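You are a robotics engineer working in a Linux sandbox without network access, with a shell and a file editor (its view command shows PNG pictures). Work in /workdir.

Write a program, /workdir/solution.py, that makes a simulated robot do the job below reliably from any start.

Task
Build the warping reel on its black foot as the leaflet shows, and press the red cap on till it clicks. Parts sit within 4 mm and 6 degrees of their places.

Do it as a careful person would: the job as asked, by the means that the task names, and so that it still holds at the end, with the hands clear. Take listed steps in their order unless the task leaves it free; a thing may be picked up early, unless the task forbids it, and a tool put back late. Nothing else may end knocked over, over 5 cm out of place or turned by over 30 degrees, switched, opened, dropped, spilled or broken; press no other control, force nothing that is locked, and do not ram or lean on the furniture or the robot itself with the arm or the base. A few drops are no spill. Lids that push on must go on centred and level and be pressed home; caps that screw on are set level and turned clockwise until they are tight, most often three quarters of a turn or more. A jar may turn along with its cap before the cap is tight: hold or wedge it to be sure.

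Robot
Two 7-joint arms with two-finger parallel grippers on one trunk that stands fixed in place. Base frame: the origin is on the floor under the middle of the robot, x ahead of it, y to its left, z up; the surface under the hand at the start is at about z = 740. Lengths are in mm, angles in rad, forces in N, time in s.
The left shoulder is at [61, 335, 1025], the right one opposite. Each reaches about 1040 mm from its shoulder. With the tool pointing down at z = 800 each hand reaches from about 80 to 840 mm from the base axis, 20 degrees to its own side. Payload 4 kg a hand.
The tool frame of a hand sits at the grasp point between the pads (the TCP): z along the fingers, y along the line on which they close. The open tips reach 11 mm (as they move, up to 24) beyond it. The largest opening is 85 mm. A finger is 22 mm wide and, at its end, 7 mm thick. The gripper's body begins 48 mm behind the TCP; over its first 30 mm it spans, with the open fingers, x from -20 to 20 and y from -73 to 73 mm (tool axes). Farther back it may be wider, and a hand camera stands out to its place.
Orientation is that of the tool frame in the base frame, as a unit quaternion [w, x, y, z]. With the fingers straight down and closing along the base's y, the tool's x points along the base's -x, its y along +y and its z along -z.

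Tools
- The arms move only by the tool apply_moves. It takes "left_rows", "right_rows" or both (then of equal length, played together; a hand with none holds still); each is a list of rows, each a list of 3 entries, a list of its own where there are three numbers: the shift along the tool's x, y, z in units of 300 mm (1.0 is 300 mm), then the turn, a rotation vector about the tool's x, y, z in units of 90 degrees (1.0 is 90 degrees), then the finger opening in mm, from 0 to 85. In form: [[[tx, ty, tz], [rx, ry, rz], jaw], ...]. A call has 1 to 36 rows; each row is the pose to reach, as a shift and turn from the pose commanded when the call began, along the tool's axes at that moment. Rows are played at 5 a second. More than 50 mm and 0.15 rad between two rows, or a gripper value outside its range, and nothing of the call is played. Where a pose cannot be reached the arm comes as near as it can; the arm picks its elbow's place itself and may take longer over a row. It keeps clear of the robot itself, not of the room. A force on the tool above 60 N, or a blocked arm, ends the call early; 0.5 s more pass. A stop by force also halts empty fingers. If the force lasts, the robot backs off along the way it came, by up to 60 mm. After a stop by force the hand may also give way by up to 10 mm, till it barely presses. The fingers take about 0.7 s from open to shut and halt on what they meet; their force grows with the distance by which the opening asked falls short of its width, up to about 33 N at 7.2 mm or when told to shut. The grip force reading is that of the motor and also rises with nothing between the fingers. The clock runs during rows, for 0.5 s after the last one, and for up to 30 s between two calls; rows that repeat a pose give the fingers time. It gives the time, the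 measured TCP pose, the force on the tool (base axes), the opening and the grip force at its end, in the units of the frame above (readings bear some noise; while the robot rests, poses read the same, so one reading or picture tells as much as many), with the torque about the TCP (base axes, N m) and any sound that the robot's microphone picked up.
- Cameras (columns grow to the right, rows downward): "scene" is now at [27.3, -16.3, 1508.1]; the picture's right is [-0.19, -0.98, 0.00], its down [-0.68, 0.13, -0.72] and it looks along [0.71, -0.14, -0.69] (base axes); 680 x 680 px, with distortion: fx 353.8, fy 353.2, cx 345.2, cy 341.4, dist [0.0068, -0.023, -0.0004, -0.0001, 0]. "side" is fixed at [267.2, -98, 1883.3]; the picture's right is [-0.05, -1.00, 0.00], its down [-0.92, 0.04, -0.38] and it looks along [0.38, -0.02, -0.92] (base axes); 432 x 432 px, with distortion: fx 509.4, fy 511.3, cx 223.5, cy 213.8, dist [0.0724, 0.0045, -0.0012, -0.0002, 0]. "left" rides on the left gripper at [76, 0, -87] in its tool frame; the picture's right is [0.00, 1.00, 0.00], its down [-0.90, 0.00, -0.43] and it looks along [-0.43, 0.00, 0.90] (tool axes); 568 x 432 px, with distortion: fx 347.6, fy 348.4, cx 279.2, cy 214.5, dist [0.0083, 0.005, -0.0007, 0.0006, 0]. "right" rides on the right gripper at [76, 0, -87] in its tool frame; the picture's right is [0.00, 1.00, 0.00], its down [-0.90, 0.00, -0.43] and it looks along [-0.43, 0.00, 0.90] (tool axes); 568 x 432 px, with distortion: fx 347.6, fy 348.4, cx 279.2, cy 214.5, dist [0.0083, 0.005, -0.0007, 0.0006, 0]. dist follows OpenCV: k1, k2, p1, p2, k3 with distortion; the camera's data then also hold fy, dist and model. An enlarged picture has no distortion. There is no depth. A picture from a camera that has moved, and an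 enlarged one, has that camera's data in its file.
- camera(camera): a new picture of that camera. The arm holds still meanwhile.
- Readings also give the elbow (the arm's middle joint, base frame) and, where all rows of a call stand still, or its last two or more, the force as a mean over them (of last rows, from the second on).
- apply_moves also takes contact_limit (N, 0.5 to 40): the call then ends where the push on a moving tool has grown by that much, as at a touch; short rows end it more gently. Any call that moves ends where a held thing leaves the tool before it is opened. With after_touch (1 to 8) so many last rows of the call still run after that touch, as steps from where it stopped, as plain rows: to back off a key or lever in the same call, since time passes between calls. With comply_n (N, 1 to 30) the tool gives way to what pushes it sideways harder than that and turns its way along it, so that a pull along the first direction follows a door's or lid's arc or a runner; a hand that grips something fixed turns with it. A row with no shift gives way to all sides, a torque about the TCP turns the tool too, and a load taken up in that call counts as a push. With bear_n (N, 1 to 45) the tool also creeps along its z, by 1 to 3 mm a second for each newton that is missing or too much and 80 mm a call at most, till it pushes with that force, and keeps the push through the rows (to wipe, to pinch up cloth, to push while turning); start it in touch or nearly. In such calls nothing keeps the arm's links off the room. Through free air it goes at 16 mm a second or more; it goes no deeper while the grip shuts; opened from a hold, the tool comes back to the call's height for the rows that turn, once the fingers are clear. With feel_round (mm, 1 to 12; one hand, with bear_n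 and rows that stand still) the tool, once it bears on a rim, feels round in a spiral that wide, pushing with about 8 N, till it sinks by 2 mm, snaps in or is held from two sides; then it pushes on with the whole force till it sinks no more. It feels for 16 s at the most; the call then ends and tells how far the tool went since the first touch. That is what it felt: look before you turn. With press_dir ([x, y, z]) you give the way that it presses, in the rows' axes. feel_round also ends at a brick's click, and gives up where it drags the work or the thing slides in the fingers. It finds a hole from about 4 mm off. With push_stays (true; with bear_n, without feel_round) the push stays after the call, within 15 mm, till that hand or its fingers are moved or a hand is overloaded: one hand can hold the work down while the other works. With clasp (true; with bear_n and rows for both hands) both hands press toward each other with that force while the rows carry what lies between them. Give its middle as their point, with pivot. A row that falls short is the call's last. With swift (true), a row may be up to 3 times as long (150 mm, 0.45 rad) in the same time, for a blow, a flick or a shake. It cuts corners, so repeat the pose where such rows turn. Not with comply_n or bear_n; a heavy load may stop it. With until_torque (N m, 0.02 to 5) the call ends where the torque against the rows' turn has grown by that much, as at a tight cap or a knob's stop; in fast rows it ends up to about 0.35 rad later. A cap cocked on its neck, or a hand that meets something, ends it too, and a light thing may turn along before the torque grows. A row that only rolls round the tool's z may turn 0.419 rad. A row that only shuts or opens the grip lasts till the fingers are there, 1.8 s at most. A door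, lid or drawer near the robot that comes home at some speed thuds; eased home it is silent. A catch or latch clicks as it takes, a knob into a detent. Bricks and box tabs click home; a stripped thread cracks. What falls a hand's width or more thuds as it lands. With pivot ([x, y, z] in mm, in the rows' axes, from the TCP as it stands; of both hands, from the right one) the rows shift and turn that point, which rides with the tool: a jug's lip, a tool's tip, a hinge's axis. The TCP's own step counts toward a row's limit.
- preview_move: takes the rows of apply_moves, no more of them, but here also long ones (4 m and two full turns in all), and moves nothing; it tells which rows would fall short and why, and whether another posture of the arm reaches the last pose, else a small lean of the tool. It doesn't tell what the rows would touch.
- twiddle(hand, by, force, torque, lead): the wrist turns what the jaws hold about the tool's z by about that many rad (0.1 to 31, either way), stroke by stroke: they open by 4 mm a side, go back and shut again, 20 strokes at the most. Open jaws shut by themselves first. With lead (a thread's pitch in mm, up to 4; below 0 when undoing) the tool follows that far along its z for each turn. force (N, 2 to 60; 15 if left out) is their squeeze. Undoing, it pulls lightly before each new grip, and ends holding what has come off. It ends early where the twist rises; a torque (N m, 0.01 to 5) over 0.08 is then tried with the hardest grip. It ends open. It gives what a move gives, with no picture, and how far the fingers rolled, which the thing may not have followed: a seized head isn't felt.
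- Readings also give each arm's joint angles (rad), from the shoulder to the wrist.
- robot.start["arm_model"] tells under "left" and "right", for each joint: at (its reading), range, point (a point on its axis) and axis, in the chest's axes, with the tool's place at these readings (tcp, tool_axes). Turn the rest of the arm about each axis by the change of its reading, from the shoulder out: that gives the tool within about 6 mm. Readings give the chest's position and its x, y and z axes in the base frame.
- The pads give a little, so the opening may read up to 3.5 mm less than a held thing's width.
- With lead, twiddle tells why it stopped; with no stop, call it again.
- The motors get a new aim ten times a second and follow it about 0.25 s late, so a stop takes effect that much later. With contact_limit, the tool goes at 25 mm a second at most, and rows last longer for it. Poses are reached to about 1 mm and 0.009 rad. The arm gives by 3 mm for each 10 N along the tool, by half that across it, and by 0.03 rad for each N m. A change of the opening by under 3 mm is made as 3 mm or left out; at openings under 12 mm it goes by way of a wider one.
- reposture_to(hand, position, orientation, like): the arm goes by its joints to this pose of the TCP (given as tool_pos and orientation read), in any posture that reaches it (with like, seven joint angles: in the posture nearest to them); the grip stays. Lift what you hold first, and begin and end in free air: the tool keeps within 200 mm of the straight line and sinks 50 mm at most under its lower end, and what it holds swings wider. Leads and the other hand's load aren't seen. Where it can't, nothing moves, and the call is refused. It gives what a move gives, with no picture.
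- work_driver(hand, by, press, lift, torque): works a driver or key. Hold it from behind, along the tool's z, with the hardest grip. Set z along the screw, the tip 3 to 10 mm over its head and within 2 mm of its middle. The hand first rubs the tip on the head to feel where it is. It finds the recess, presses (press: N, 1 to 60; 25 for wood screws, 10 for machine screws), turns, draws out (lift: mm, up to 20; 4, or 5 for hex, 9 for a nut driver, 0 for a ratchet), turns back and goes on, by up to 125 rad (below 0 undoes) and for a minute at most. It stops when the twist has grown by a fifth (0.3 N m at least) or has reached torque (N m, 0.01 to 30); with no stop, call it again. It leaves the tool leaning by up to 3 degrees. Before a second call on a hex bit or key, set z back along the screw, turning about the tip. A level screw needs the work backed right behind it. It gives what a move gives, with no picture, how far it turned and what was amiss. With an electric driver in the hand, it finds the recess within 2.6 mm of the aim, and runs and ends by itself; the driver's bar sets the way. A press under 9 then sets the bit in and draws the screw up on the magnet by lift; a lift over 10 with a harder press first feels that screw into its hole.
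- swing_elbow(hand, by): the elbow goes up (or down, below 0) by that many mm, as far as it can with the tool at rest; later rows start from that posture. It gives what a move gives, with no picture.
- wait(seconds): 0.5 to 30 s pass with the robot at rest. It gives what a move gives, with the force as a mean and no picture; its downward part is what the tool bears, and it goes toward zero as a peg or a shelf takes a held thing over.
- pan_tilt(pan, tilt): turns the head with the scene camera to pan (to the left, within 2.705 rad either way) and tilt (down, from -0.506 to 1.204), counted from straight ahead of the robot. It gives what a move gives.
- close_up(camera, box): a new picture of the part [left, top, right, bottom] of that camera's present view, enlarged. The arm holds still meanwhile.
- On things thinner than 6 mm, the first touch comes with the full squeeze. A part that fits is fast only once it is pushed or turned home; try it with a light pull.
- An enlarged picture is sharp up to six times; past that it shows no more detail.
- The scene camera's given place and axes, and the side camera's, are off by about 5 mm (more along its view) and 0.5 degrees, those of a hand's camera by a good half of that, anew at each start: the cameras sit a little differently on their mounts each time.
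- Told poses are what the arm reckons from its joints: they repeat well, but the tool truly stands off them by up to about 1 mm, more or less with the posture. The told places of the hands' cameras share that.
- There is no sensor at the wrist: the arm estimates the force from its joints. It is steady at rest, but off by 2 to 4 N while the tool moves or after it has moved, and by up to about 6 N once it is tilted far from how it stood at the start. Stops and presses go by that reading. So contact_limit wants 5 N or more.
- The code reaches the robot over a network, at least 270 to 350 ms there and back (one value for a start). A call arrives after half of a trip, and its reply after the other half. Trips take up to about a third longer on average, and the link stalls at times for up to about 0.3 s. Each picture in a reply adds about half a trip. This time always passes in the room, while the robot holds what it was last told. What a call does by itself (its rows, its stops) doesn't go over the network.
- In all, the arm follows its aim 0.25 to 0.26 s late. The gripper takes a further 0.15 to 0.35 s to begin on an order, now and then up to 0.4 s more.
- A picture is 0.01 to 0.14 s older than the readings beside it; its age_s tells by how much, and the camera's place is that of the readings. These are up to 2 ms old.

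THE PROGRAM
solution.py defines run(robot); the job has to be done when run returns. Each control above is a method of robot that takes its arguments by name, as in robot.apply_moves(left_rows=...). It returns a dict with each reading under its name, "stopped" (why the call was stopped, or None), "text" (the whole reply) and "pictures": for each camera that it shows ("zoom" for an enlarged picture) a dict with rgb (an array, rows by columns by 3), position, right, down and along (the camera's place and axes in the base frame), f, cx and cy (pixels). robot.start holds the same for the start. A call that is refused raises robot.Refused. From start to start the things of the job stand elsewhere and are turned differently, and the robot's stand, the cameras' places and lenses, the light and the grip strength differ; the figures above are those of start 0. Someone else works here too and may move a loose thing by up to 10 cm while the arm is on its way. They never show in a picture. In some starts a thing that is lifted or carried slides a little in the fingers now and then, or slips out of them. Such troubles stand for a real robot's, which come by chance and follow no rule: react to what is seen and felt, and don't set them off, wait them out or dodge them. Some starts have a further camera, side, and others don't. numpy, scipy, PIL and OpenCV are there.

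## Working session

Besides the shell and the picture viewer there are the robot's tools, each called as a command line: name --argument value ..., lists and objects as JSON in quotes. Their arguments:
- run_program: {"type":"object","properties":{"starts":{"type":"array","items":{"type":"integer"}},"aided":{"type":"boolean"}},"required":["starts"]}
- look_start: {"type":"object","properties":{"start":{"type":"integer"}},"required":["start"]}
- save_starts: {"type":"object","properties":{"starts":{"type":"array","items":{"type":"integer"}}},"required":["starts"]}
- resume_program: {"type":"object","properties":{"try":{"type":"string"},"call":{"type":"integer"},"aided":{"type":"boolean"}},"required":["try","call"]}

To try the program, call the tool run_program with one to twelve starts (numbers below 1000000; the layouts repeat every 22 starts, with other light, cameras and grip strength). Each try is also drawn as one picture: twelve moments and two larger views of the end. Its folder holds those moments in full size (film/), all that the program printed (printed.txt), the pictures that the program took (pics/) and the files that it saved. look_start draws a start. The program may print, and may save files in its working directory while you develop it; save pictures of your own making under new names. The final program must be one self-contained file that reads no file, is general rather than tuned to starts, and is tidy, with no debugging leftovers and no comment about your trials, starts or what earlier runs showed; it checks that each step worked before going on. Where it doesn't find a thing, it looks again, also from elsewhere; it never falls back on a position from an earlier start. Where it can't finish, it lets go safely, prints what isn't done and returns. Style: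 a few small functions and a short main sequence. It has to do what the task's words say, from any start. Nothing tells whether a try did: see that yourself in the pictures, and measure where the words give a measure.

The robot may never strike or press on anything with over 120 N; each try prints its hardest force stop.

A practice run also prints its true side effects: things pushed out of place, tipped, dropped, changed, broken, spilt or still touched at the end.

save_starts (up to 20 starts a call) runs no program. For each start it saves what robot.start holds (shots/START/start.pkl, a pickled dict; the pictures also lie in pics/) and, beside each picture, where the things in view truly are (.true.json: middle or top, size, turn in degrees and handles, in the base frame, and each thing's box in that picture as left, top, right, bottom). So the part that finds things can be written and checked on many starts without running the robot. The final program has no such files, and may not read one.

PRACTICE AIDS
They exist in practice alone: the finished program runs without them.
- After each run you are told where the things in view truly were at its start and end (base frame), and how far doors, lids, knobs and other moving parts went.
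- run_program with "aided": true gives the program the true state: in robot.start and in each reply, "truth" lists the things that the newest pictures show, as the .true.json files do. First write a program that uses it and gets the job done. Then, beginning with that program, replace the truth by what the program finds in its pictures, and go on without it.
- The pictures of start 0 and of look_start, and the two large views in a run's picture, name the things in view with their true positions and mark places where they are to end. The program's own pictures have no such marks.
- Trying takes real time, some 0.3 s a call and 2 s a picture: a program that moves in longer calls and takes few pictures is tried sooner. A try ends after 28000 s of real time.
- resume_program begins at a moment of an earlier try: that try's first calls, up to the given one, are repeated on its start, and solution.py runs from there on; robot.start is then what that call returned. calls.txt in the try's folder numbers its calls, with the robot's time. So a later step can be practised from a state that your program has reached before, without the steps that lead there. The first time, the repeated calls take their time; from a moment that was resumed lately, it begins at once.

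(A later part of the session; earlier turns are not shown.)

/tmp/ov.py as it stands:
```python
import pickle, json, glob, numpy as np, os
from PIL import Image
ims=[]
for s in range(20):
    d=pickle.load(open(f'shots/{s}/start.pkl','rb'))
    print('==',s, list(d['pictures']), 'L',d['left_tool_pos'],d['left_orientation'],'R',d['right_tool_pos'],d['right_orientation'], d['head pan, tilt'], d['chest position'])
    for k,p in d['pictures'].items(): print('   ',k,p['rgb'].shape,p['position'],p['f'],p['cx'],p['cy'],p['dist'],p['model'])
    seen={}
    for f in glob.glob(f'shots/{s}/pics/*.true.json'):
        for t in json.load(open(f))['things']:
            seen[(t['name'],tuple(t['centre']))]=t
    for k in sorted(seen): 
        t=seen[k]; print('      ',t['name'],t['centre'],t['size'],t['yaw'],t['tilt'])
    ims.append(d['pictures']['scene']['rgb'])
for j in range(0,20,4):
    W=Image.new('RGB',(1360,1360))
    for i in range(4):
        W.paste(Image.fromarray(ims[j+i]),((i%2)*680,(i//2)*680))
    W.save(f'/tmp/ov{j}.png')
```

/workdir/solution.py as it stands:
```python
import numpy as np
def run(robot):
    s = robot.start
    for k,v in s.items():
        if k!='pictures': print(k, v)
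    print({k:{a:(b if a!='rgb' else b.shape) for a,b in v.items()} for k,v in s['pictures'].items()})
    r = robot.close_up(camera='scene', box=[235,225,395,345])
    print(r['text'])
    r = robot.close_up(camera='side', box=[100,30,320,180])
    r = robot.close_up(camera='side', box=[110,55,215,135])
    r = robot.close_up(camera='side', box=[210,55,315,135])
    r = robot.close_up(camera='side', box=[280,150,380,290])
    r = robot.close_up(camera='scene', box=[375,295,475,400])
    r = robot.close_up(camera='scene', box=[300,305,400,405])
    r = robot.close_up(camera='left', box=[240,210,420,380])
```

```bash
cd /workdir; sed -i "s/t\['size'\],t\['yaw'\],t\['tilt'\]/t.get('size'),t.get('yaw'),t.get('tilt')/" /tmp/ov.py; python3 /tmp/ov.py | cut -c1-220 > /tmp/ov.txt; grep -v "^    [a-z]" /tmp/ov.txt | sed 's/\.0//g' | cut -c1-150 | grep -v None | head -230; grep "^    [a-z]" /tmp/ov.txt | head -24
```

```text
== 0 ['scene', 'right', 'left', 'side'] L [446.4, 108.6, 1085.3] [-001, 0, 1, 0] R [332.1, -720.4, 990.4] [0, -001, 1, -001] [-0.194, 0.764] [0.1, 0.2
       arm board [710, 186, 743] [220, 240, 6] -89 0
       cross arm [709, 270, 755] [260, 26, 18] 1 180
       cross arm [710, 214, 755] [260, 26, 18] 1 0
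       cross arm [711, 158, 755] [260, 26, 18] 1 180
       cross arm [712, 102, 755] [260, 26, 18] 1 0
       red end cap [585, -419, 752] [22, 22, 18] -33 19
       reel foot [694, -137, 841] [156, 156, 202] -45 0
       reel stave [710, -390, 824] [18, 18, 152] -90 0
       reel stave [710, -330, 824] [18, 18, 152] -90 0
       reel stave [768, -390, 824] [18, 18, 152] -90 0
       reel stave [768, -330, 824] [18, 18, 152] -90 0
       white bearing ring [624, -357, 750] [54, 54, 8] 104 0
== 1 ['scene', 'right', 'left', 'side'] L [509.9, 186.8, 1022] [001, 002, 1, 001] R [352.3, -702, 995.2] [001, 0, 1, 0] [-0.119, 0.798] [0.1, 0, 1024.
       arm board [597, 228, 743] [220, 240, 6] -85 0
       cross arm [590, 312, 755] [260, 26, 18] 5 180
       cross arm [595, 256, 755] [260, 26, 18] 5 0
       cross arm [600, 200, 755] [260, 26, 18] 5 180
       cross arm [605, 145, 755] [260, 26, 18] 5 0
       red end cap [567, -339, 755] [22, 22, 18] 73 0
       reel foot [621, -50, 841] [156, 156, 202] -62 0
       reel stave [628, -350, 824] [18, 18, 152] -94 0
       reel stave [632, -290, 824] [18, 18, 152] -94 0
       reel stave [686, -354, 824] [18, 18, 152] -94 0
       reel stave [690, -294, 824] [18, 18, 152] -94 0
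       white bearing ring [514, -403, 748] [54, 54, 8] -29 10
== 2 ['scene', 'right', 'left', 'side'] L [448.4, 101.1, 1074.3] [0, 0, 1, 0] R [422.2, -342, 1089.4] [0, 001, 1, 001] [-099, 0.88] [0.1, 0.1, 1024.9]
       arm board [713, 138, 743] [220, 240, 6] -94 0
       cross arm [701, 39, 755] [260, 26, 18] 174 0
       cross arm [711, 110, 755] [260, 26, 18] -4 180
       cross arm [715, 166, 755] [260, 26, 18] -4 0
       cross arm [718, 222, 755] [260, 26, 18] -4 180
       red end cap [596, -402, 755] [22, 22, 18] -25 0
       reel foot [649, -177, 841] [156, 156, 202] -119 0
       reel stave [702, -436, 824] [18, 18, 152] -102 0
       reel stave [714, -377, 824] [18, 18, 152] -102 0
       reel stave [759, -448, 824] [18, 18, 152] -102 0
       reel stave [771, -389, 824] [18, 18, 152] -102 0
       white bearing ring [638, -353, 750] [54, 54, 8] -102 0
== 3 ['scene', 'right', 'left', 'side'] L [516.3, 170.2, 987.2] [0, -001, 1, 0] R [521.7, -328.7, 1003.4] [0, 0, 1, 0] [-0.127, 0.653] [0.1, -0, 1024.
       arm board [717, 234, 743] [220, 240, 6] -94 0
       cross arm [711, 151, 755] [260, 26, 18] -4 0
       cross arm [715, 206, 755] [260, 26, 18] -4 180
       cross arm [719, 262, 755] [260, 26, 18] -4 0
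       cross arm [723, 318, 755] [260, 26, 18] -4 180
       red end cap [631, -397, 754] [22, 22, 18] 151 44
       reel foot [695, -2, 841] [156, 156, 202] -66 0
       reel stave [710, -340, 824] [18, 18, 152] -90 0
       reel stave [710, -280, 824] [18, 18, 152] -90 0
       reel stave [768, -340, 824] [18, 18, 152] -90 0
       reel stave [768, -280, 824] [18, 18, 152] -90 0
       stave rack [700, -310, 752] [160, 210, 24] -90 0
       white bearing ring [645, -241, 750] [54, 54, 8] -104 0
== 4 ['scene', 'right', 'left', 'side'] L [442.6, 124.8, 1094.9] [0, 0, 1, 0] R [495, -224.9, 1010.6] [001, 0, 1, 0] [-08, 0.864] [0.1, 0.1, 1024.9]
       cross arm [696, 379, 755] [260, 26, 18] 4 180
       cross arm [700, 323, 755] [260, 26, 18] 4 0
       cross arm [704, 267, 755] [260, 26, 18] 4 180
       cross arm [708, 211, 755] [260, 26, 18] 4 0
       red end cap [594, -327, 753] [22, 22, 18] -116 29
       reel foot [668, 32, 841] [156, 156, 202] -169 0
       reel stave [722, -301, 824] [18, 18, 152] -101 0
       reel stave [733, -242, 824] [18, 18, 152] -101 0
       reel stave [779, -312, 824] [18, 18, 152] -101 0
       reel stave [790, -253, 824] [18, 18, 152] -101 0
       stave rack [718, -270, 752] [160, 210, 24] -101 0
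       white bearing ring [620, -218, 750] [54, 54, 8] 111 13
== 5 ['scene', 'right', 'left', 'side'] L [541.8, 45.2, 1075.3] [001, 0, 1, 0] R [315.3, -727.5, 1001.4] [001, 0, 1, -001] [-051, 0.672] [0, 0.2, 1024
       arm board [660, 140, 743] [220, 240, 6] -90 0
       cross arm [660, 56, 755] [260, 26, 18] 0 0
       cross arm [660, 112, 755] [260, 26, 18] 0 180
       cross arm [660, 168, 755] [260, 26, 18] 0 0
       cross arm [660, 224, 755] [260, 26, 18] 0 180
       red end cap [768, -447, 749] [22, 22, 18] 110 0
       reel foot [671, -93, 841] [156, 156, 202] -18 0
       reel stave [660, -440, 824] [18, 18, 152] -90 0
       reel stave [660, -380, 824] [18, 18, 152] -90 0
       reel stave [718, -440, 824] [18, 18, 152] -90 0
       reel stave [718, -380, 824] [18, 18, 152] -90 0
       white bearing ring [541, -351, 749] [54, 54, 8] -60 12
== 6 ['scene', 'right', 'left', 'side'] L [522.3, 149.2, 998] [0, 0, 1, 0] R [444, -313.6, 1048.5] [001, 0, 1, 0] [-028, 0.812] [-0.2, -0.2, 1024.8]
== 7 ['scene', 'right', 'left', 'side'] L [472.7, 268, 1030.7] [0, 0, 1, 0] R [531.1, -258, 1006.3] [001, 0, 1, 001] [023, 0.763] [-0.2, -0, 1024.8]
       arm board [655, 335, 743] [220, 240, 6] -93 0
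       cross arm [631, 232, 755] [260, 26, 18] 162 0
       cross arm [653, 307, 755] [260, 26, 18] -3 180
       cross arm [656, 362, 755] [260, 26, 18] -3 0
       cross arm [660, 418, 755] [260, 26, 18] -3 180
       red end cap [746, -132, 755] [22, 22, 18] 137 0
       reel foot [634, 35, 841] [156, 156, 202] 57 0
       reel stave [660, -240, 824] [18, 18, 152] -90 0
       reel stave [660, -180, 824] [18, 18, 152] -90 0
       reel stave [718, -240, 824] [18, 18, 152] -90 0
       reel stave [718, -180, 824] [18, 18, 152] -90 0
       stave rack [650, -210, 752] [160, 210, 24] -90 0
       white bearing ring [704, -299, 748] [54, 54, 8] 29 10
== 8 ['scene', 'right', 'left', 'side'] L [483.4, 249.1, 988.2] [001, -002, 1, -001] R [403.9, -654.5, 1048.6] [0, 0, 1, 0] [0.173, 0.949] [-0.1, 0.1,
       arm board [656, 334, 743] [220, 240, 6] -89 0
       cross arm [654, 418, 755] [260, 26, 18] 1 180
       cross arm [655, 362, 755] [260, 26, 18] 1 0
       cross arm [656, 306, 755] [260, 26, 18] 1 180
       cross arm [657, 250, 755] [260, 26, 18] 1 0
       red end cap [536, -241, 749] [22, 22, 18] -90 0
       reel foot [688, 30, 841] [156, 156, 202] -12 0
       reel stave [677, -211, 824] [18, 18, 152] -79 0
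       reel stave [689, -270, 824] [18, 18, 152] -79 0
       reel stave [734, -200, 824] [18, 18, 152] -79 0
       reel stave [746, -259, 824] [18, 18, 152] -79 0
       white bearing ring [622, -214, 750] [54, 54, 8] -172 0
== 9 ['scene', 'right', 'left', 'side'] L [485.4, 245.5, 989.8] [001, 0, 1, 0] R [477.9, -258, 1044.8] [001, -001, 1, 0] [0.14, 0.963] [-0, 0.1, 1024.
       arm board [656, 333, 743] [220, 240, 6] -92 0
       cross arm [544, 247, 755] [260, 26, 18] -11 0
       cross arm [655, 305, 755] [260, 26, 18] -2 180
       cross arm [658, 361, 755] [260, 26, 18] -2 0
       cross arm [660, 417, 755] [260, 26, 18] -2 180
       red end cap [567, -307, 753] [22, 22, 18] -38 31
       reel foot [673, 16, 841] [156, 156, 202] -165 0
       reel stave [672, -184, 824] [18, 18, 152] -86 0
       reel stave [677, -244, 824] [18, 18, 152] -86 0
       reel stave [730, -180, 824] [18, 18, 152] -86 0
       reel stave [735, -240, 824] [18, 18, 152] -86 0
       stave rack [665, -215, 752] [160, 210, 24] -86 0
       white bearing ring [563, -199, 750] [54, 54, 8] -53 0
== 10 ['scene', 'right', 'left', 'side'] L [376.5, 3, 1093.7] [0, 0, 1, 0] R [487.7, -394.6, 997.7] [0, 002, 1, 0] [-0.19, 0.86] [-0.2, 0, 1024.8]
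== 11 ['scene', 'right', 'left', 'side'] L [500.9, 211.3, 1001.6] [0, -001, 1, 0] R [496.1, -222.8, 1019.9] [001, 0, 1, 001] [094, 0.766] [0, -0, 1024
       arm board [710, 340, 743] [220, 240, 6] -90 0
       cross arm [653, 235, 755] [260, 26, 18] 8 0
       cross arm [710, 312, 755] [260, 26, 18] 0 180
       cross arm [710, 368, 755] [260, 26, 18] 0 0
       cross arm [710, 424, 755] [260, 26, 18] 0 180
       red end cap [666, -300, 752] [22, 22, 18] -178 18
       reel foot [661, 52, 841] [156, 156, 202] 31 0
       reel stave [710, -240, 824] [18, 18, 152] -90 0
       reel stave [710, -180, 824] [18, 18, 152] -90 0
       reel stave [768, -240, 824] [18, 18, 152] -90 0
       reel stave [768, -180, 824] [18, 18, 152] -90 0
       stave rack [700, -210, 752] [160, 210, 24] -90 0
       white bearing ring [588, -169, 749] [54, 54, 8] -56 10
== 12 ['scene', 'right', 'left', 'side'] L [444.1, 119.4, 1095.1] [0, -001, 1, 0] R [567.4, -384.5, 996.2] [0, 001, 1, 0] [-068, 0.791] [-0.1, 0, 1024
       arm board [606, 240, 743] [220, 240, 6] -89 0
       cross arm [604, 324, 755] [260, 26, 18] 1 180
       cross arm [606, 268, 755] [260, 26, 18] 1 0
       cross arm [607, 212, 755] [260, 26, 18] 1 180
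       cross arm [608, 156, 755] [260, 26, 18] 1 0
       red end cap [635, -214, 751] [22, 22, 18] 163 85
       reel foot [545, -25, 841] [156, 156, 202] 126 0
       reel stave [603, -282, 824] [18, 18, 152] -88 0
       reel stave [605, -342, 824] [18, 18, 152] -88 0
       reel stave [661, -279, 824] [18, 18, 152] -88 0
       reel stave [663, -339, 824] [18, 18, 152] -88 0
       stave rack [594, -312, 752] [160, 210, 24] -88 0
       warping reel leaflet [855, -129, 873] [420, 193, 265] -92 0
       white bearing ring [642, -400, 748] [54, 54, 8] -129 10
== 13 ['scene', 'right', 'left', 'side'] L [426.3, 172.9, 1063.9] [0, 0, 1, 0] R [470.6, -272.2, 1080.6] [001, 0, 1, 0] [003, 0.728] [-0.1, -0.1, 1024
       arm board [650, 236, 743] [220, 240, 6] -81 0
       cross arm [636, 319, 755] [260, 26, 18] 9 180
       cross arm [646, 264, 755] [260, 26, 18] 9 0
       cross arm [655, 209, 755] [260, 26, 18] 9 180
       cross arm [664, 153, 755] [260, 26, 18] 9 0
       red end cap [533, -307, 749] [22, 22, 18] 87 0
       reel foot [635, -22, 841] [156, 156, 202] 127 0
       reel stave [660, -340, 824] [18, 18, 152] -90 0
       reel stave [660, -280, 824] [18, 18, 152] -90 0
       reel stave [718, -340, 824] [18, 18, 152] -90 0
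       reel stave [718, -280, 824] [18, 18, 152] -90 0
       stave rack [650, -310, 752] [160, 210, 24] -90 0
       white bearing ring [645, -402, 748] [54, 54, 8] -62 9
== 14 ['scene', 'right', 'left', 'side'] L [443.8, 121.4, 1085.8] [001, 0, 1, 0] R [436.7, -322.7, 1050.9] [-001, -001, 1, 0] [-0.14, 0.766] [0.1, -0.
       arm board [714, 190, 743] [220, 240, 6] -90 0
       cross arm [713, 218, 755] [260, 26, 18] 0 0
       cross arm [713, 274, 755] [260, 26, 18] 0 180
       cross arm [714, 106, 755] [260, 26, 18] 0 0
       cross arm [714, 162, 755] [260, 26, 18] 0 180
       red end cap [817, -364, 749] [22, 22, 18] -86 0
       reel foot [692, -118, 841] [156, 156, 202] -45 0
       reel stave [710, -390, 824] [18, 18, 152] -90 0
       reel stave [710, -330, 824] [18, 18, 152] -90 0
       reel stave [768, -390, 824] [18, 18, 152] -90 0
       reel stave [768, -330, 824] [18, 18, 152] -90 0
       stave rack [700, -360, 752] [160, 210, 24] -90 0
       white bearing ring [711, -451, 748] [54, 54, 8] -21 9
== 15 ['scene', 'right', 'left', 'side'] L [500, 212, 1058.4] [0, 001, 1, 0] R [293, -588.5, 1095.4] [0, -001, 1, 0] [-021, 0.686] [-0, 0, 1024.6]
== 16 ['scene', 'right', 'left', 'side'] L [376.4, -1.9, 1032.5] [0, 0, 1, -001] R [508.7, -553.9, 998.9] [0, 0, 1, 0] [-0.159, 0.724] [0.2, 0.1, 1024
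       arm board [610, 140, 743] [220, 240, 6] -90 0
       cross arm [610, 56, 755] [260, 26, 18] 0 0
       cross arm [610, 112, 755] [260, 26, 18] 0 180
       cross arm [610, 168, 755] [260, 26, 18] 0 0
       cross arm [610, 224, 755] [260, 26, 18] 0 180
       red end cap [488, -502, 753] [22, 22, 18] -129 27
       reel foot [581, -207, 841] [156, 156, 202] -2 0
       reel stave [614, -482, 824] [18, 18, 152] -100 0
       reel stave [625, -423, 824] [18, 18, 152] -100 0
       reel stave [671, -493, 824] [18, 18, 152] -100 0
       reel stave [682, -434, 824] [18, 18, 152] -100 0
       stave rack [610, -451, 752] [160, 210, 24] -100 0
       white bearing ring [547, -402, 750] [54, 54, 8] -100 0
== 17 ['scene', 'right', 'left', 'side'] L [445.5, 113.1, 1081.9] [001, 0, 1, 0] R [514.3, -398.5, 1014.8] [002, -002, 1, -001] [-0.136, 0.845] [0.1, 
       arm board [645, 172, 743] [220, 240, 6] -89 0
       cross arm [593, 95, 755] [260, 26, 18] -3 0
       cross arm [601, 193, 755] [260, 26, 18] -1 0
       cross arm [643, 256, 755] [260, 26, 18] 1 180
       cross arm [645, 144, 755] [260, 26, 18] 1 180
       red end cap [656, -267, 749] [22, 22, 18] -151 0
       reel foot [683, -86, 841] [156, 156, 202] 84 0
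       reel stave [638, -416, 824] [18, 18, 152] -93 0
       reel stave [641, -356, 824] [18, 18, 152] -93 0
       reel stave [696, -419, 824] [18, 18, 152] -93 0
       reel stave [699, -359, 824] [18, 18, 152] -93 0
       stave rack [630, -385, 752] [160, 210, 24] -93 0
       white bearing ring [545, -346, 750] [54, 54, 8] -18 0
== 18 ['scene', 'right', 'left', 'side'] L [533.3, 103.8, 1023.2] [0, 0, 1, 0] R [344, -706.8, 1027.7] [0, 0, 1, 0] [-073, 0.93] [0, -0.1, 1024.7]
== 19 ['scene', 'right', 'left', 'side'] L [494.3, 226.2, 1002.3] [-001, -001, 1, 0] R [386.3, -672.9, 1015.6] [0, 0, 1, 0] [068, 0.836] [-0, 0.1, 102
       arm board [669, 287, 743] [220, 240, 6] -86 0
       cross arm [646, 187, 755] [260, 26, 18] -163 0
       cross arm [664, 371, 755] [260, 26, 18] 4 180
       cross arm [667, 315, 755] [260, 26, 18] 4 0
       cross arm [670, 259, 755] [260, 26, 18] 4 180
       red end cap [764, -174, 749] [22, 22, 18] -172 0
       reel foot [686, -42, 841] [156, 156, 202] -19 0
       reel stave [681, -249, 824] [18, 18, 152] -87 0
       reel stave [684, -308, 824] [18, 18, 152] -87 0
       reel stave [739, -246, 824] [18, 18, 152] -87 0
       reel stave [742, -306, 824] [18, 18, 152] -87 0
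       white bearing ring [601, -244, 750] [54, 54, 8] -87 0
    scene (680, 680, 3) [  27.3  -16.3 1508.1] 353.8 345.2 341.4 [ 0.0068 -0.023  -0.0004 -0.0001  0.    ] radial
    right (432, 568, 3) [ 254.8 -720.8 1078.4] 347.6 279.2 214.5 [ 0.0083  0.005  -0.0007  0.0006  0.    ] radial
    left (432, 568, 3) [ 370.8  108.  1172.4] 347.6 279.2 214.5 [ 0.0083  0.005  -0.0007  0.0006  0.    ] radial
    side (432, 432, 3) [ 267.2  -98.  1883.3] 509.4 223.5 213.8 [ 0.0724  0.0045 -0.0012 -0.0002  0.    ] radial
    scene (680, 680, 3) [  26.7   -9.8 1505.4] 345.6 345.2 341.4 [ 0.0068 -0.023  -0.0004 -0.0001  0.    ] radial
    right (432, 568, 3) [ 276.  -700.6 1082.8] 347.6 279.2 214.5 [ 0.0083  0.005  -0.0007  0.0006  0.    ] radial
    left (432, 568, 3) [ 432.9  186.8 1109.1] 347.6 279.2 214.5 [ 0.0083  0.005  -0.0007  0.0006  0.    ] radial
    side (432, 432, 3) [ 271.2 -170.6 1894.3] 473.4 223.5 213.8 [ 0.0724  0.0045 -0.0012 -0.0002  0.    ] radial
    scene (680, 680, 3) [  22.5   -7.9 1498.7] 347.0 345.2 341.4 [ 0.0068 -0.023  -0.0004 -0.0001  0.    ] radial
    right (432, 568, 3) [ 345.  -342.8 1177.6] 347.6 279.2 214.5 [ 0.0083  0.005  -0.0007  0.0006  0.    ] radial
    left (432, 568, 3) [ 372.7  101.1 1161.6] 347.6 279.2 214.5 [ 0.0083  0.005  -0.0007  0.0006  0.    ] radial
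    side (432, 432, 3) [ 449.7  -59.3 1766.6] 408.9 223.5 213.8 [ 0.0724  0.0045 -0.0012 -0.0002  0.    ] radial
    scene (680, 680, 3) [  32.8  -11.4 1517.8] 345.3 345.2 341.4 [ 0.0068 -0.023  -0.0004 -0.0001  0.    ] radial
    right (432, 568, 3) [ 446.1 -328.5 1091.2] 347.6 279.2 214.5 [ 0.0083  0.005  -0.0007  0.0006  0.    ] radial
    left (432, 568, 3) [ 439.7  170.5 1074.4] 347.6 279.2 214.5 [ 0.0083  0.005  -0.0007  0.0006  0.    ] radial
    side (432, 432, 3) [ 375.  -120.9 1749.3] 448.6 223.5 213.8 [ 0.0724  0.0045 -0.0012 -0.0002  0.    ] radial
    scene (680, 680, 3) [  23.5   -6.4 1499.9] 349.6 345.2 341.4 [ 0.0068 -0.023  -0.0004 -0.0001  0.    ] radial
    right (432, 568, 3) [ 417.5 -225.3 1098.4] 347.6 279.2 214.5 [ 0.0083  0.005  -0.0007  0.0006  0.    ] radial
    left (432, 568, 3) [ 366.7  124.4 1182.2] 347.6 279.2 214.5 [ 0.0083  0.005  -0.0007  0.0006  0.    ] radial
    side (432, 432, 3) [ 461.5  -95.7 1758.7] 385.8 223.5 213.8 [ 0.0724  0.0045 -0.0012 -0.0002  0.    ] radial
    scene (680, 680, 3) [  32.6   -4.6 1516.1] 348.4 345.2 341.4 [ 0.0068 -0.023  -0.0004 -0.0001  0.    ] radial
    right (432, 568, 3) [ 238.1 -726.7 1088.9] 347.6 279.2 214.5 [ 0.0083  0.005  -0.0007  0.0006  0.    ] radial
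    left (432, 568, 3) [ 465.3   44.8 1162.3] 347.6 279.2 214.5 [ 0.0083  0.005  -0.0007  0.0006  0.    ] radial
    side (432, 432, 3) [ 340.8 -298.3 1894. ] 472.6 223.5 213.8 [ 0.0724  0.0045 -0.0012 -0.0002  0.    ] radial
```

View /tmp/ov0.png

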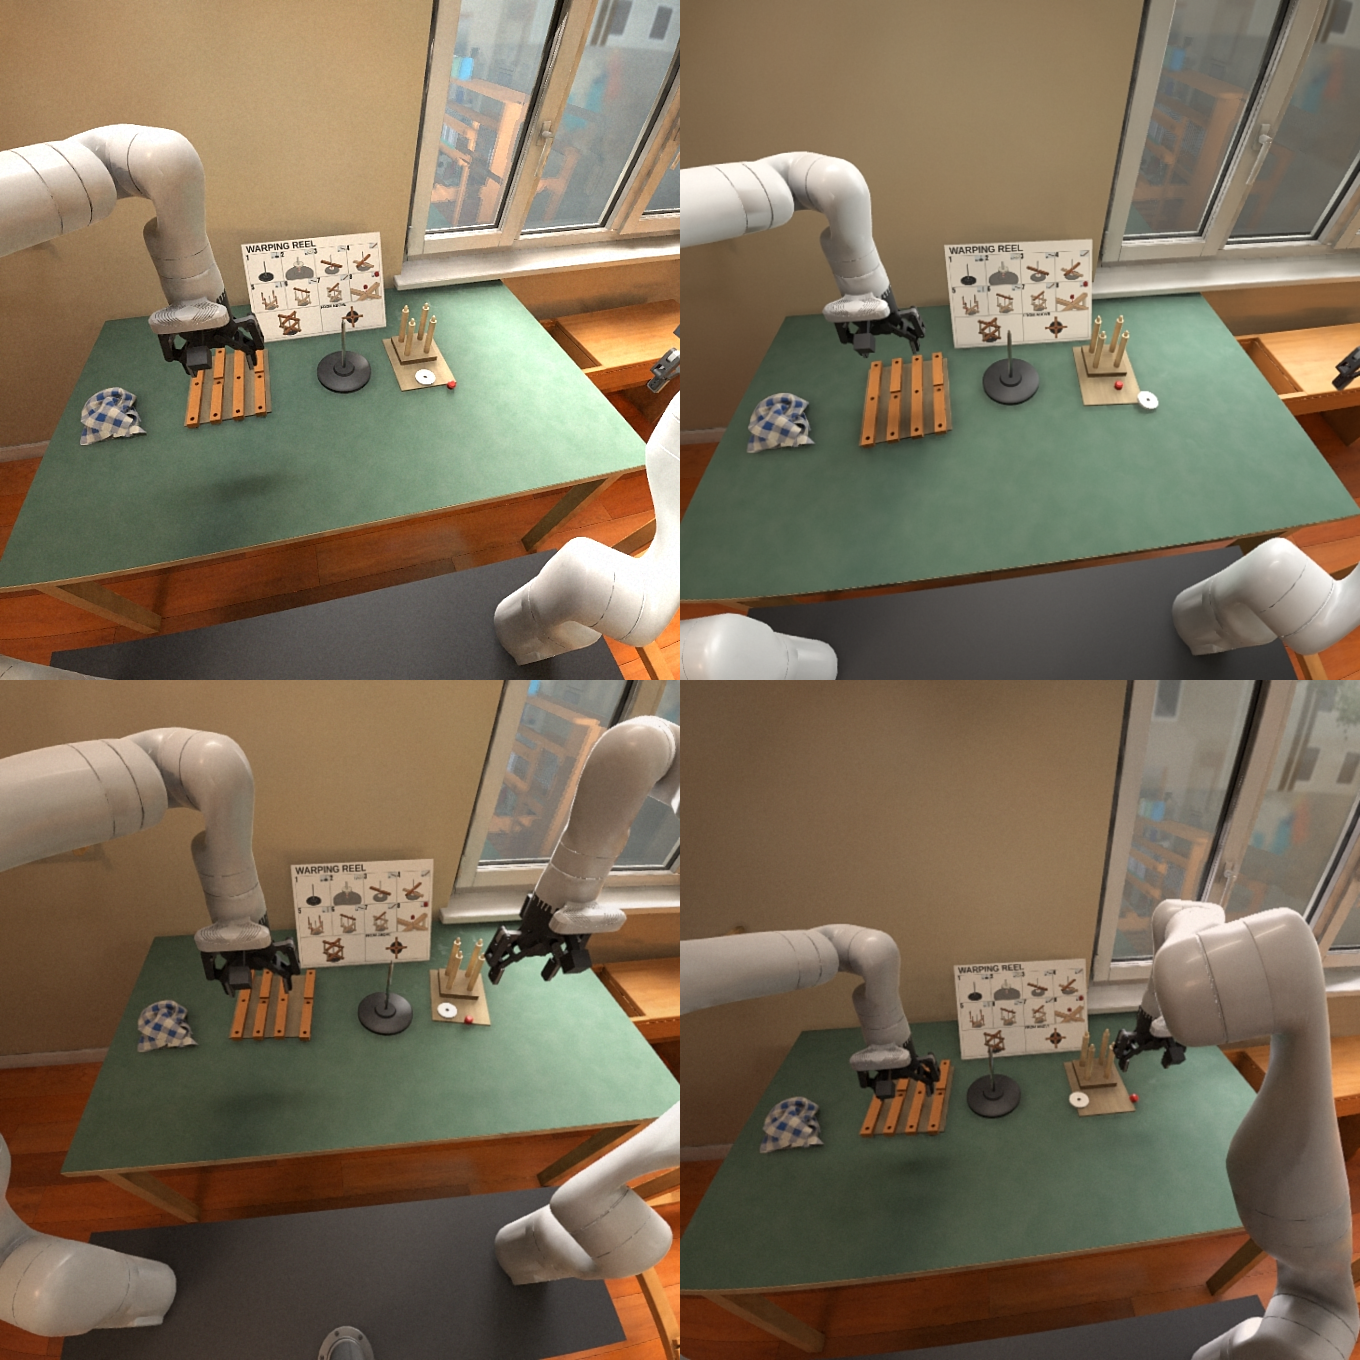

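```bash
cd /workdir; cat > /tmp/ov2.py <<'EOF'
import pickle, numpy as np
from PIL import Image, ImageDraw
W=Image.new('RGB',(1500,1500))
for s in range(20):
    d=pickle.load(open(f'shots/{s}/start.pkl','rb'))
    p=d['pictures']['side']
    P=np.array([680,-60,780.])-p['position']
    u=p['cx']+p['f']*P@p['right']/(P@p['along']); v=p['cy']+p['f']*P@p['down']/(P@p['along'])
    im=Image.fromarray(p['rgb']).crop((28,int(v-150),403,int(v+150)))
    ImageDraw.Draw(im).text((5,5),str(s),fill=(255,255,0))
    W.paste(im,((s%4)*375,(s//4)*300))
W.save('/tmp/ovs.png')
EOF
python3 /tmp/ov2.py; grep -h "leaflet\|cloth\|towel" /tmp/ov.txt | head; cat shots/1/pics/000_left.true.json | cut -c1-2500
```

```text
       blue towel [540.0, 516.0, 766.0] None None None
       blue towel [640.0, 517.0, 766.0] None None None
       blue towel [590.0, 616.0, 766.0] None None None
       blue towel [590.0, 616.0, 766.0] None None None
       warping reel leaflet [855.0, -129.0, 873.0] [420.0, 193.0, 265.0] -92.0 0
       blue towel [590.0, 566.0, 766.0] None None None
{"time_s": 0.0, "things": [{"name": "reel foot", "centre": [621.0, -50.0, 841.0], "size": [156.0, 156.0, 202.0], "yaw": -62.0, "tilt": 0, "foot_top_z": [740.0, 942.0], "box": [-10, 155, 145, 303]}, {"name": "cross arm", "centre": [605.0, 145.0, 755.0], "size": [260.0, 26.0, 18.0], "yaw": 5.0, "tilt": 0, "foot_top_z": [746.0, 764.0], "box": [209, 89, 266, 311]}, {"name": "cross arm", "centre": [600.0, 200.0, 755.0], "size": [260.0, 26.0, 18.0], "yaw": 5.0, "tilt": 180, "foot_top_z": [746.0, 764.0], "box": [269, 83, 310, 308]}, {"name": "cross arm", "centre": [595.0, 256.0, 755.0], "size": [260.0, 26.0, 18.0], "yaw": 5.0, "tilt": 0, "foot_top_z": [746.0, 764.0], "box": [326, 78, 357, 304]}, {"name": "cross arm", "centre": [590.0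, 312.0, 755.0], "size": [260.0, 26.0, 18.0], "yaw": 5.0, "tilt": 180, "foot_top_z": [746.0, 764.0], "box": [376, 72, 419, 301]}, {"name": "reel stave", "centre": [632.0, -290.0, 824.0], "size": [18.0, 18.0, 152.0], "yaw": -94.0, "tilt": 0, "foot_top_z": [748.0, 900.0]}, {"name": "reel stave", "centre": [628.0, -350.0, 824.0], "size": [18.0, 18.0, 152.0], "yaw": -94.0, "tilt": 0, "foot_top_z": [748.0, 900.0]}, {"name": "reel stave", "centre": [690.0, -294.0, 824.0], "size": [18.0, 18.0, 152.0], "yaw": -94.0, "tilt": 0, "foot_top_z": [748.0, 900.0]}, {"name": "reel stave", "centre": [686.0, -354.0, 824.0], "size": [18.0, 18.0, 152.0], "yaw": -94.0, "tilt": 0, "foot_top_z": [748.0, 900.0]}, {"name": "white bearing ring", "centre": [514.0, -403.0, 748.0], "size": [54.0, 54.0, 8.0], "yaw": -29.0, "tilt": 10, "foot_top_z": [738.0, 758.0]}, {"name": "red end cap", "centre": [567.0, -339.0, 755.0], "size": [22.0, 22.0, 18.0], "yaw": 73.0, "tilt": 0, "foot_top_z": [746.0, 764.0]}, {"name": "arm board", "centre": [597.0, 228.0, 743.0], "size": [220.0, 240.0, 6.0], "yaw": -85.0, "tilt": 0, "foot_top_z": [740.0, 746.0], "box": [202, 82, 424, 296]}, {"name": "blue towel", "centre": [540.0, 516.0, 766.0], "corners": [[482.0, 589.0, 742.0], [484.0, 430.0, 749.0], [609.0, 483.0, 744.0], [612.0, 602.0, 755.0]], "top_z": 815.0, "own_corners": [[484.0, 430.0, 749.0], [517.0, 485.0, 741.0], [575.0, 600.0, 741.0], [480.0, 480.0, 754.0]], "lies_open": 0.16, "box": [529, 97, 570, 223]}]}
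```

View /tmp/ovs.png

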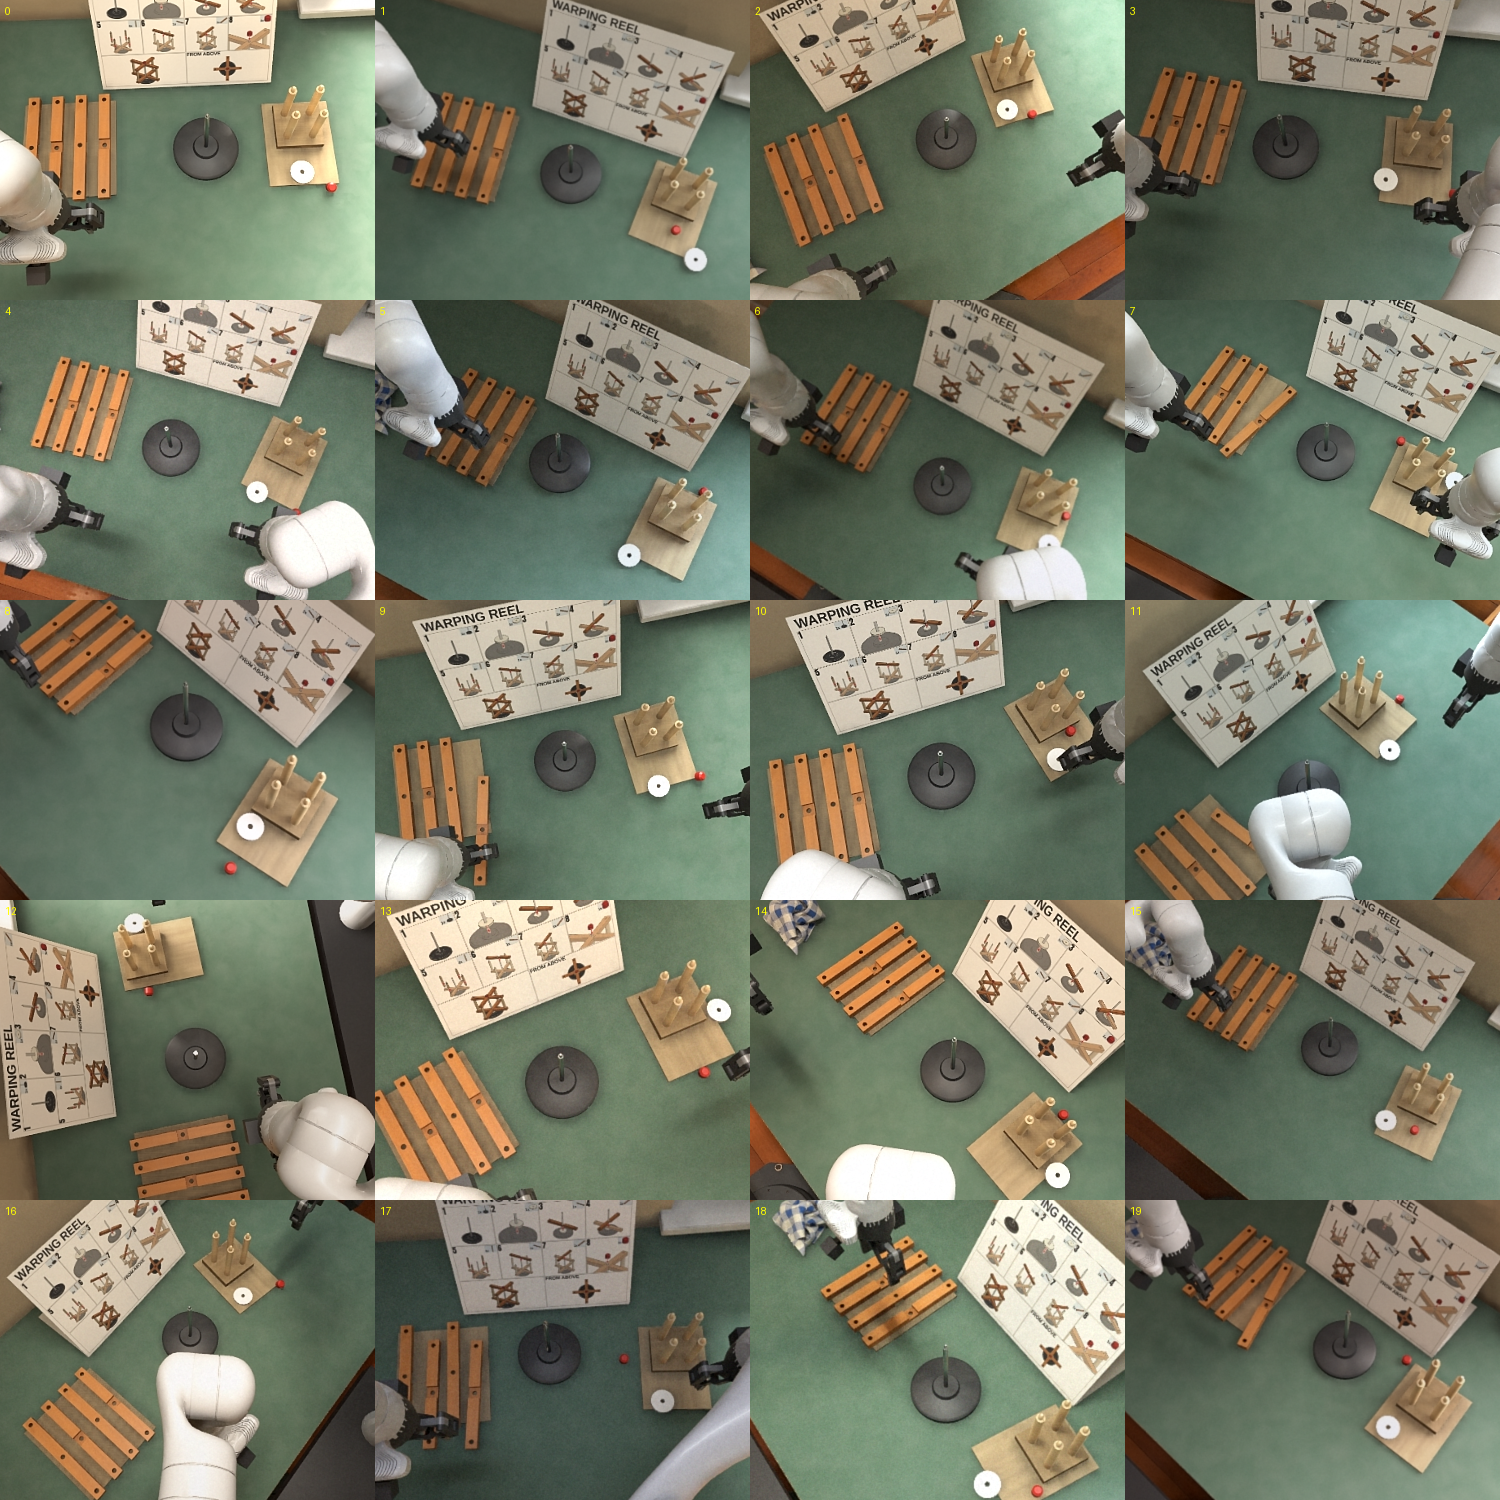

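```bash
mkdir -p /workdir/dev; cd /workdir
cat > dev/base0.py <<'EOF'
import numpy as np, cv2, pickle
from scipy.spatial.transform import Rotation as Rot
def toolR(az, tilt):
    a,t=np.radians([az,tilt])
    z=np.array([np.sin(t)*np.cos(a),np.sin(t)*np.sin(a),-np.cos(t)])
    x=np.array([np.cos(t)*np.cos(a),np.cos(t)*np.sin(a),np.sin(t)])
    return np.c_[x,np.cross(z,x),z]
class H:
    def __init__(s,robot,name,st):
        s.r=robot; s.n=name; s.st=st; s.jaw=85
    def pose(s):
        d=s.st['last']; w,x,y,z=d[s.n+'_orientation']
        return np.array(d[s.n+'_tool_pos']),Rot.from_quat([x,y,z,w]).as_matrix()
    def go(s,p,R=None,jaw=None,step=40,hold=0,**kw):
        p0,R0=s.pose(); R=R0 if R is None else R
        if jaw is not None: s.jaw=jaw
        d=R0.T@(np.array(p)-p0); rv=Rot.from_matrix(R0.T@R).as_rotvec()
        n=int(max(1,np.ceil(np.linalg.norm(d)/step),np.ceil(np.linalg.norm(rv)/0.14)))
        rows=[[list(d*i/n/300),list(rv*i/n/(np.pi/2)),s.jaw] for i in range(1,n+1)]
        rows+=[rows[-1]]*hold
        r=s.r.apply_moves(**{s.n+'_rows':rows},**kw); s.st['last']=r
        p1,R1=s.pose()
        print(s.n,'t',r['time'],'err',np.round(p1-p,1),np.round(np.degrees(Rot.from_matrix(R1@R.T).as_rotvec()),2),r['stopped'],list(r['pictures']),r[s.n+'_joint angles'],'F',r[s.n+'_ft_force'],'w',r[s.n+'_gripper_width'],r[s.n+'_grasp_force'])
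        return r
    def pic(s,P=None,zoom=1):
        if P is None: r=s.r.camera(camera=s.n); return r
        p,R=s.pose(); c=R.T@(np.array(P)-p)-[76,0,-87]
        u=279.2+347.6*c[1]/(c@[-.43,0,.9]); v=214.5+348.4*(c@[-.9,0,-.43])/(c@[-.43,0,.9])
        w,h=284/zoom,216/zoom
        u=np.clip(u,w,568-w); v=np.clip(v,h,432-h)
        return s.r.close_up(camera=s.n,box=[int(u-w),int(v-h),int(u+w),int(v+h)])
    def aim(s,P,az,tilt,dist,**kw):
        R=toolR(az,tilt); p=np.array(P)-R@(np.array([76,0,-87])+dist*np.array([-.43,0,.903]))
        return s.go(p,R,**kw)
EOF
cat dev/base0.py > solution.py; cat >> solution.py <<'EOF'
def run(robot):
    st={'last':robot.start}
    L=H(robot,'left',st); R=H(robot,'right',st)
    r=L.go([450,250,1050],toolR(270,0)); print(r['text'])
    L.go([500,250,1000],toolR(0,25))
    L.go([500,250,1000],toolR(0,25))
    R.go([450,-450,1050],toolR(270,0))
    R.go([500,-450,1050],toolR(0,25))
    L.aim([712,102,764],0,25.5,200); r=L.pic(); print(r.keys(), r['text']); L.pic([712,102,760],4); L.pic([600,102,764],5)
    L.go([560,250,1000],toolR(0,25))
    R.aim([694,-137,860],60,90,260); R.pic(); R.pic([694,-137,930],6); R.pic([694,-137,755],2)
    R.go([450,-450,1000],toolR(20,60))
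    R.aim([710,-360,880],10,100,220); R.pic(); R.pic([710,-330,890],6)
    R.go([450,-450,1000],toolR(0,25))
    R.aim([624,-357,750],0,35,200); R.pic([624,-357,750],3); R.pic([585,-419,752],6)
    R.go([450,-450,1000],toolR(0,25))
    L.go([560,100,950],toolR(0,35))
    R.aim([500,100,1010],90,105,350); R.pic(); R.pic([540,100,1000],2)
EOF
```

```text
(no output)
```

run_program --starts '[0]' --aided true

```text
start 0: the program ran to its end; ended at 47 s after 27 calls; force stops 0; side effects: none; picture: runs/003_start0/film.png
truly, at the start (base frame, mm): reel foot middle [694.0, -137.0, 841.0], turned -45.0 degrees; cross arm middle [712.0, 102.0, 755.0], turned 1.0 degrees; cross arm middle [711.0, 158.0, 755.0], turned 1.0 degrees; cross arm middle [710.0, 214.0, 755.0], turned 1.0 degrees; cross arm middle [709.0, 270.0, 755.0], turned 1.0 degrees; reel stave middle [710.0, -330.0, 824.0], turned -90.0 degrees; reel stave middle [710.0, -390.0, 824.0], turned -90.0 degrees; reel stave middle [768.0, -330.0, 824.0], turned -90.0 degrees; reel stave middle [768.0, -390.0, 824.0], turned -90.0 degrees; white bearing ring middle [624.0, -357.0, 750.0], turned 104.0 degrees; red end cap middle [585.0, -419.0, 752.0], turned -33.0 degrees; arm board middle [710.0, 186.0, 743.0], turned -89.0 degrees
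truly, at the end (base frame, mm): reel foot middle [694.0, -137.0, 841.0], turned -45.0 degrees; cross arm middle [712.0, 102.0, 755.0], turned 1.0 degrees; cross arm middle [711.0, 158.0, 755.0], turned 1.0 degrees; cross arm middle [710.0, 214.0, 755.0], turned 1.0 degrees; cross arm middle [709.0, 270.0, 755.0], turned 1.0 degrees; reel stave middle [710.0, -330.0, 824.0], turned -90.0 degrees; reel stave middle [710.0, -390.0, 824.0], turned -90.0 degrees; reel stave middle [768.0, -330.0, 824.0], turned -90.0 degrees; reel stave middle [768.0, -390.0, 824.0], turned -90.0 degrees; white bearing ring middle [624.0, -357.0, 750.0], turned 104.0 degrees; red end cap middle [585.0, -419.0, 752.0], turned -33.0 degrees; arm board middle [710.0, 186.0, 743.0], turned -89.0 degrees; stave rack middle [700.0, -360.0, 752.0], turned -90.0 degrees; blue towel middle [640.0, 467.0, 766.0], its own corners [[584.0, 380.0, 749.0], [617.0, 435.0, 741.0], [675.0, 550.0, 741.0], [580.0, 430.0, 754.0]], 16% lying open
.1
right_joint angles: [-0.672, 0.457, 0.45, 1.484, -0.202, 1.246, -1.995]
right_elbow: [204.0, -451.9, 1401.0]
left joints allow a turn about the tool's z of: [1.745, -4.538]
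chest position: [0.1, 0.2, 1025.0]
chest axes: [[1.0, 0.0, 0.0], [0.0, 1.0, 0.0], [0.0, 0.0, 1.0]]
head pan, tilt: [-0.194, 0.764]
left t 6.3 err [ 0.2 -0.8 -0.3] [-0.05 -0.07  0.22] None [] [0.426, 0.115, 0.192, 2.0, 0.141, 0.604, -0.342] F [0.0, 0.8, -0.3] w 85.3 0.0
left t 7.4 err [0.4 0.5 0.3] [ 0.11 -0.18  0.02] None [] [0.422, 0.115, 0.192, 2.0, 0.14, 0.606, -0.335] F [0.7, 0.7, -0.4] w 85.3 0.1
right t 10.6 err [0.3 0.2 0.6] [0.08 0.08 0.32] None [] [-0.269, 0.246, 0.042, 1.559, -0.012, 1.34, -1.253] F [-0.2, -0.2, 0.1] w 85.3 0.1
right t 13.8 err [-1.  -1.7 -0.4] [-0.06 -0.07 -0.25] None [] [-0.478, 0.093, -0.11, 1.85, -0.199, 0.798, 0.476] F [0.5, -0.5, -1.0] w 85.3 0.0
left t 16.7 err [-1.2  0.5 -1. ] [0.09 0.32 0.14] None [] [0.541, 0.77, 0.182, 1.478, 0.115, 0.504, -0.525] F [-1.5, 0.9, 0.4] w 85.3 0.1
dict_keys(['stopped', 'text', 'taken', 'truth', 'pictures']) taken
left t 21.1 err [ 0.4 -0.6 -0.4] [ 0.1   0.04 -0.45] None [] [0.305, 0.246, 0.12, 1.833, 0.086, 0.637, -0.244] F [0.3, 0.0, 0.6] w 85.3 0.0
right t 24.8 err [-0.1  0.8 -0.8] [ 0.   -0.   -0.13] None [] [-1.096, 1.562, -1.086, 1.756, -0.785, 0.592, 2.534] F [3.2, 1.9, 2.6] w 85.3 0.1
right t 28.5 err [ 0.4 -0.7  0.4] [-0.05  0.2   0.06] None [] [-1.948, 0.742, -1.424, 2.368, -1.136, 0.197, 2.229] F [1.6, -1.2, -0.7] w 85.3 0.0
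right t 32.3 err [ 0.4 -0.1  0.9] [-0.23 -0.04  0.08] None [] [-1.429, 2.197, -1.183, 2.236, 0.843, -0.705, 1.557] F [1.9, 1.6, -0.8] w 85.3 0.1
right t 34.7 err [110.8  52.2 -89.8] [  5.01 -55.72   6.61] None [] [-1.306, 1.656, -1.211, 2.527, 0.234, -1.108, 1.48] F [1.3, 0.1, 0.5] w 85.3 0.0
right t 37.3 err [-0.5 -0.3  0.6] [ 0.1  -0.17 -0.33] None [] [-0.878, 1.161, -1.372, 2.176, -1.145, -1.054, 1.625] F [-0.7, -1.0, 0.6] w 85.3 0.2
right t 40.2 err [ 1.1 -0.3  0. ] [0.06 0.18 0.25] None [] [-1.454, 0.909, -1.929, 2.051, -2.016, -1.208, 2.381] F [-0.5, -1.8, 0.9] w 85.3 0.0
left t 42.6 err [0.9 1.8 0.1] [ 0.29 -0.06  0.21] None [] [0.911, 0.407, 0.396, 1.915, 0.497, 0.37, -1.007] F [-0.4, 0.7, 1.1] w 85.3 0.0
right t 46.1 err [ -15.9 -102.2   -6.6] [-20.43  19.82 -24.47] stopped in row 12 (right hand): the arm was blocked (upper arm on something outside); the commanded pose is now the measured one [] [-0.983, 2.161, -2.475, 2.178, -1.737, -1.211, 3.058] F [2.6, 0.4, 4.2] w 85.3 0.0
```

```bash
cd /workdir; cat > dev/mont.py <<'EOF'
import sys,glob
from PIL import Image, ImageDraw
def mont(files,out,cols=3,w=568):
    ims=[Image.open(f).convert('RGB') for f in files]
    ims=[i.resize((w,int(i.height*w/i.width))) if i.width!=w else i for i in ims]
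    h=max(i.height for i in ims); rows=(len(ims)+cols-1)//cols
    W=Image.new('RGB',(cols*w,rows*h))
    for k,(i,f) in enumerate(zip(ims,files)):
        ImageDraw.Draw(i).text((4,4),f.split('/')[-1],fill=(255,255,0)); W.paste(i,((k%cols)*w,(k//cols)*h))
    W.save(out)
if __name__=='__main__':
    cols=int(sys.argv[1]); w=int(sys.argv[2]); mont(sys.argv[3:],'/tmp/m.png',cols,w)
EOF
head -20 runs/003_start0/printed.txt | cut -c1-200; ls runs/003_start0/pics/*.png; python3 dev/mont.py 3 568 $(ls runs/003_start0/pics/*.png | grep -v 000_)
```

```text
left t 3.1 err [0.1 0.4 0. ] [-0.16  0.   -0.16] None [] [0.106, 0.227, -0.115, 1.588, 0.024, 1.326, 1.347] F [1.1, 0.7, 0.1] w 85.3 0.1
time: 3.1
left_tool_pos: [450.1, 250.4, 1050.0]
left_orientation: [-0.001, -0.706, 0.708, -0.001]
left_ft_force: [1.1, 0.7, 0.1]
left_moment: [-0.09, -0.04, -0.01]
left_gripper_width: 85.3
left_grasp_force: 0.1
left_joint angles: [0.106, 0.227, -0.115, 1.588, 0.024, 1.326, 1.347]
left_elbow: [153.9, 325.0, 1434.9]
right_tool_pos: [332.1, -720.4, 990.4]
right_orientation: [0.0, -0.001, 1.0, -0.001]
right_ft_force: [-0.4, -0.3, 0.4]
right_moment: [0.09, -0.06, 0.03]
right_gripper_width: 85.3
right_grasp_force: 0.1
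right_joint angles: [-0.672, 0.457, 0.45, 1.484, -0.202, 1.246, -1.995]
right_elbow: [204.0, -451.9, 1401.0]
left joints allow a turn about the tool's z of: [1.745, -4.538]
chest position: [0.1, 0.2, 1025.0]
runs/003_start0/pics/000_left.png
runs/003_start0/pics/000_right.png
runs/003_start0/pics/000_scene.png
runs/003_start0/pics/000_side.png
runs/003_start0/pics/009_left.png
runs/003_start0/pics/010_zoom.png
runs/003_start0/pics/011_zoom.png
runs/003_start0/pics/015_right.png
runs/003_start0/pics/016_zoom.png
runs/003_start0/pics/017_zoom.png
runs/003_start0/pics/021_right.png
runs/003_start0/pics/022_zoom.png
runs/003_start0/pics/026_zoom.png
runs/003_start0/pics/027_zoom.png
runs/003_start0/pics/033_right.png
runs/003_start0/pics/034_zoom.png
```

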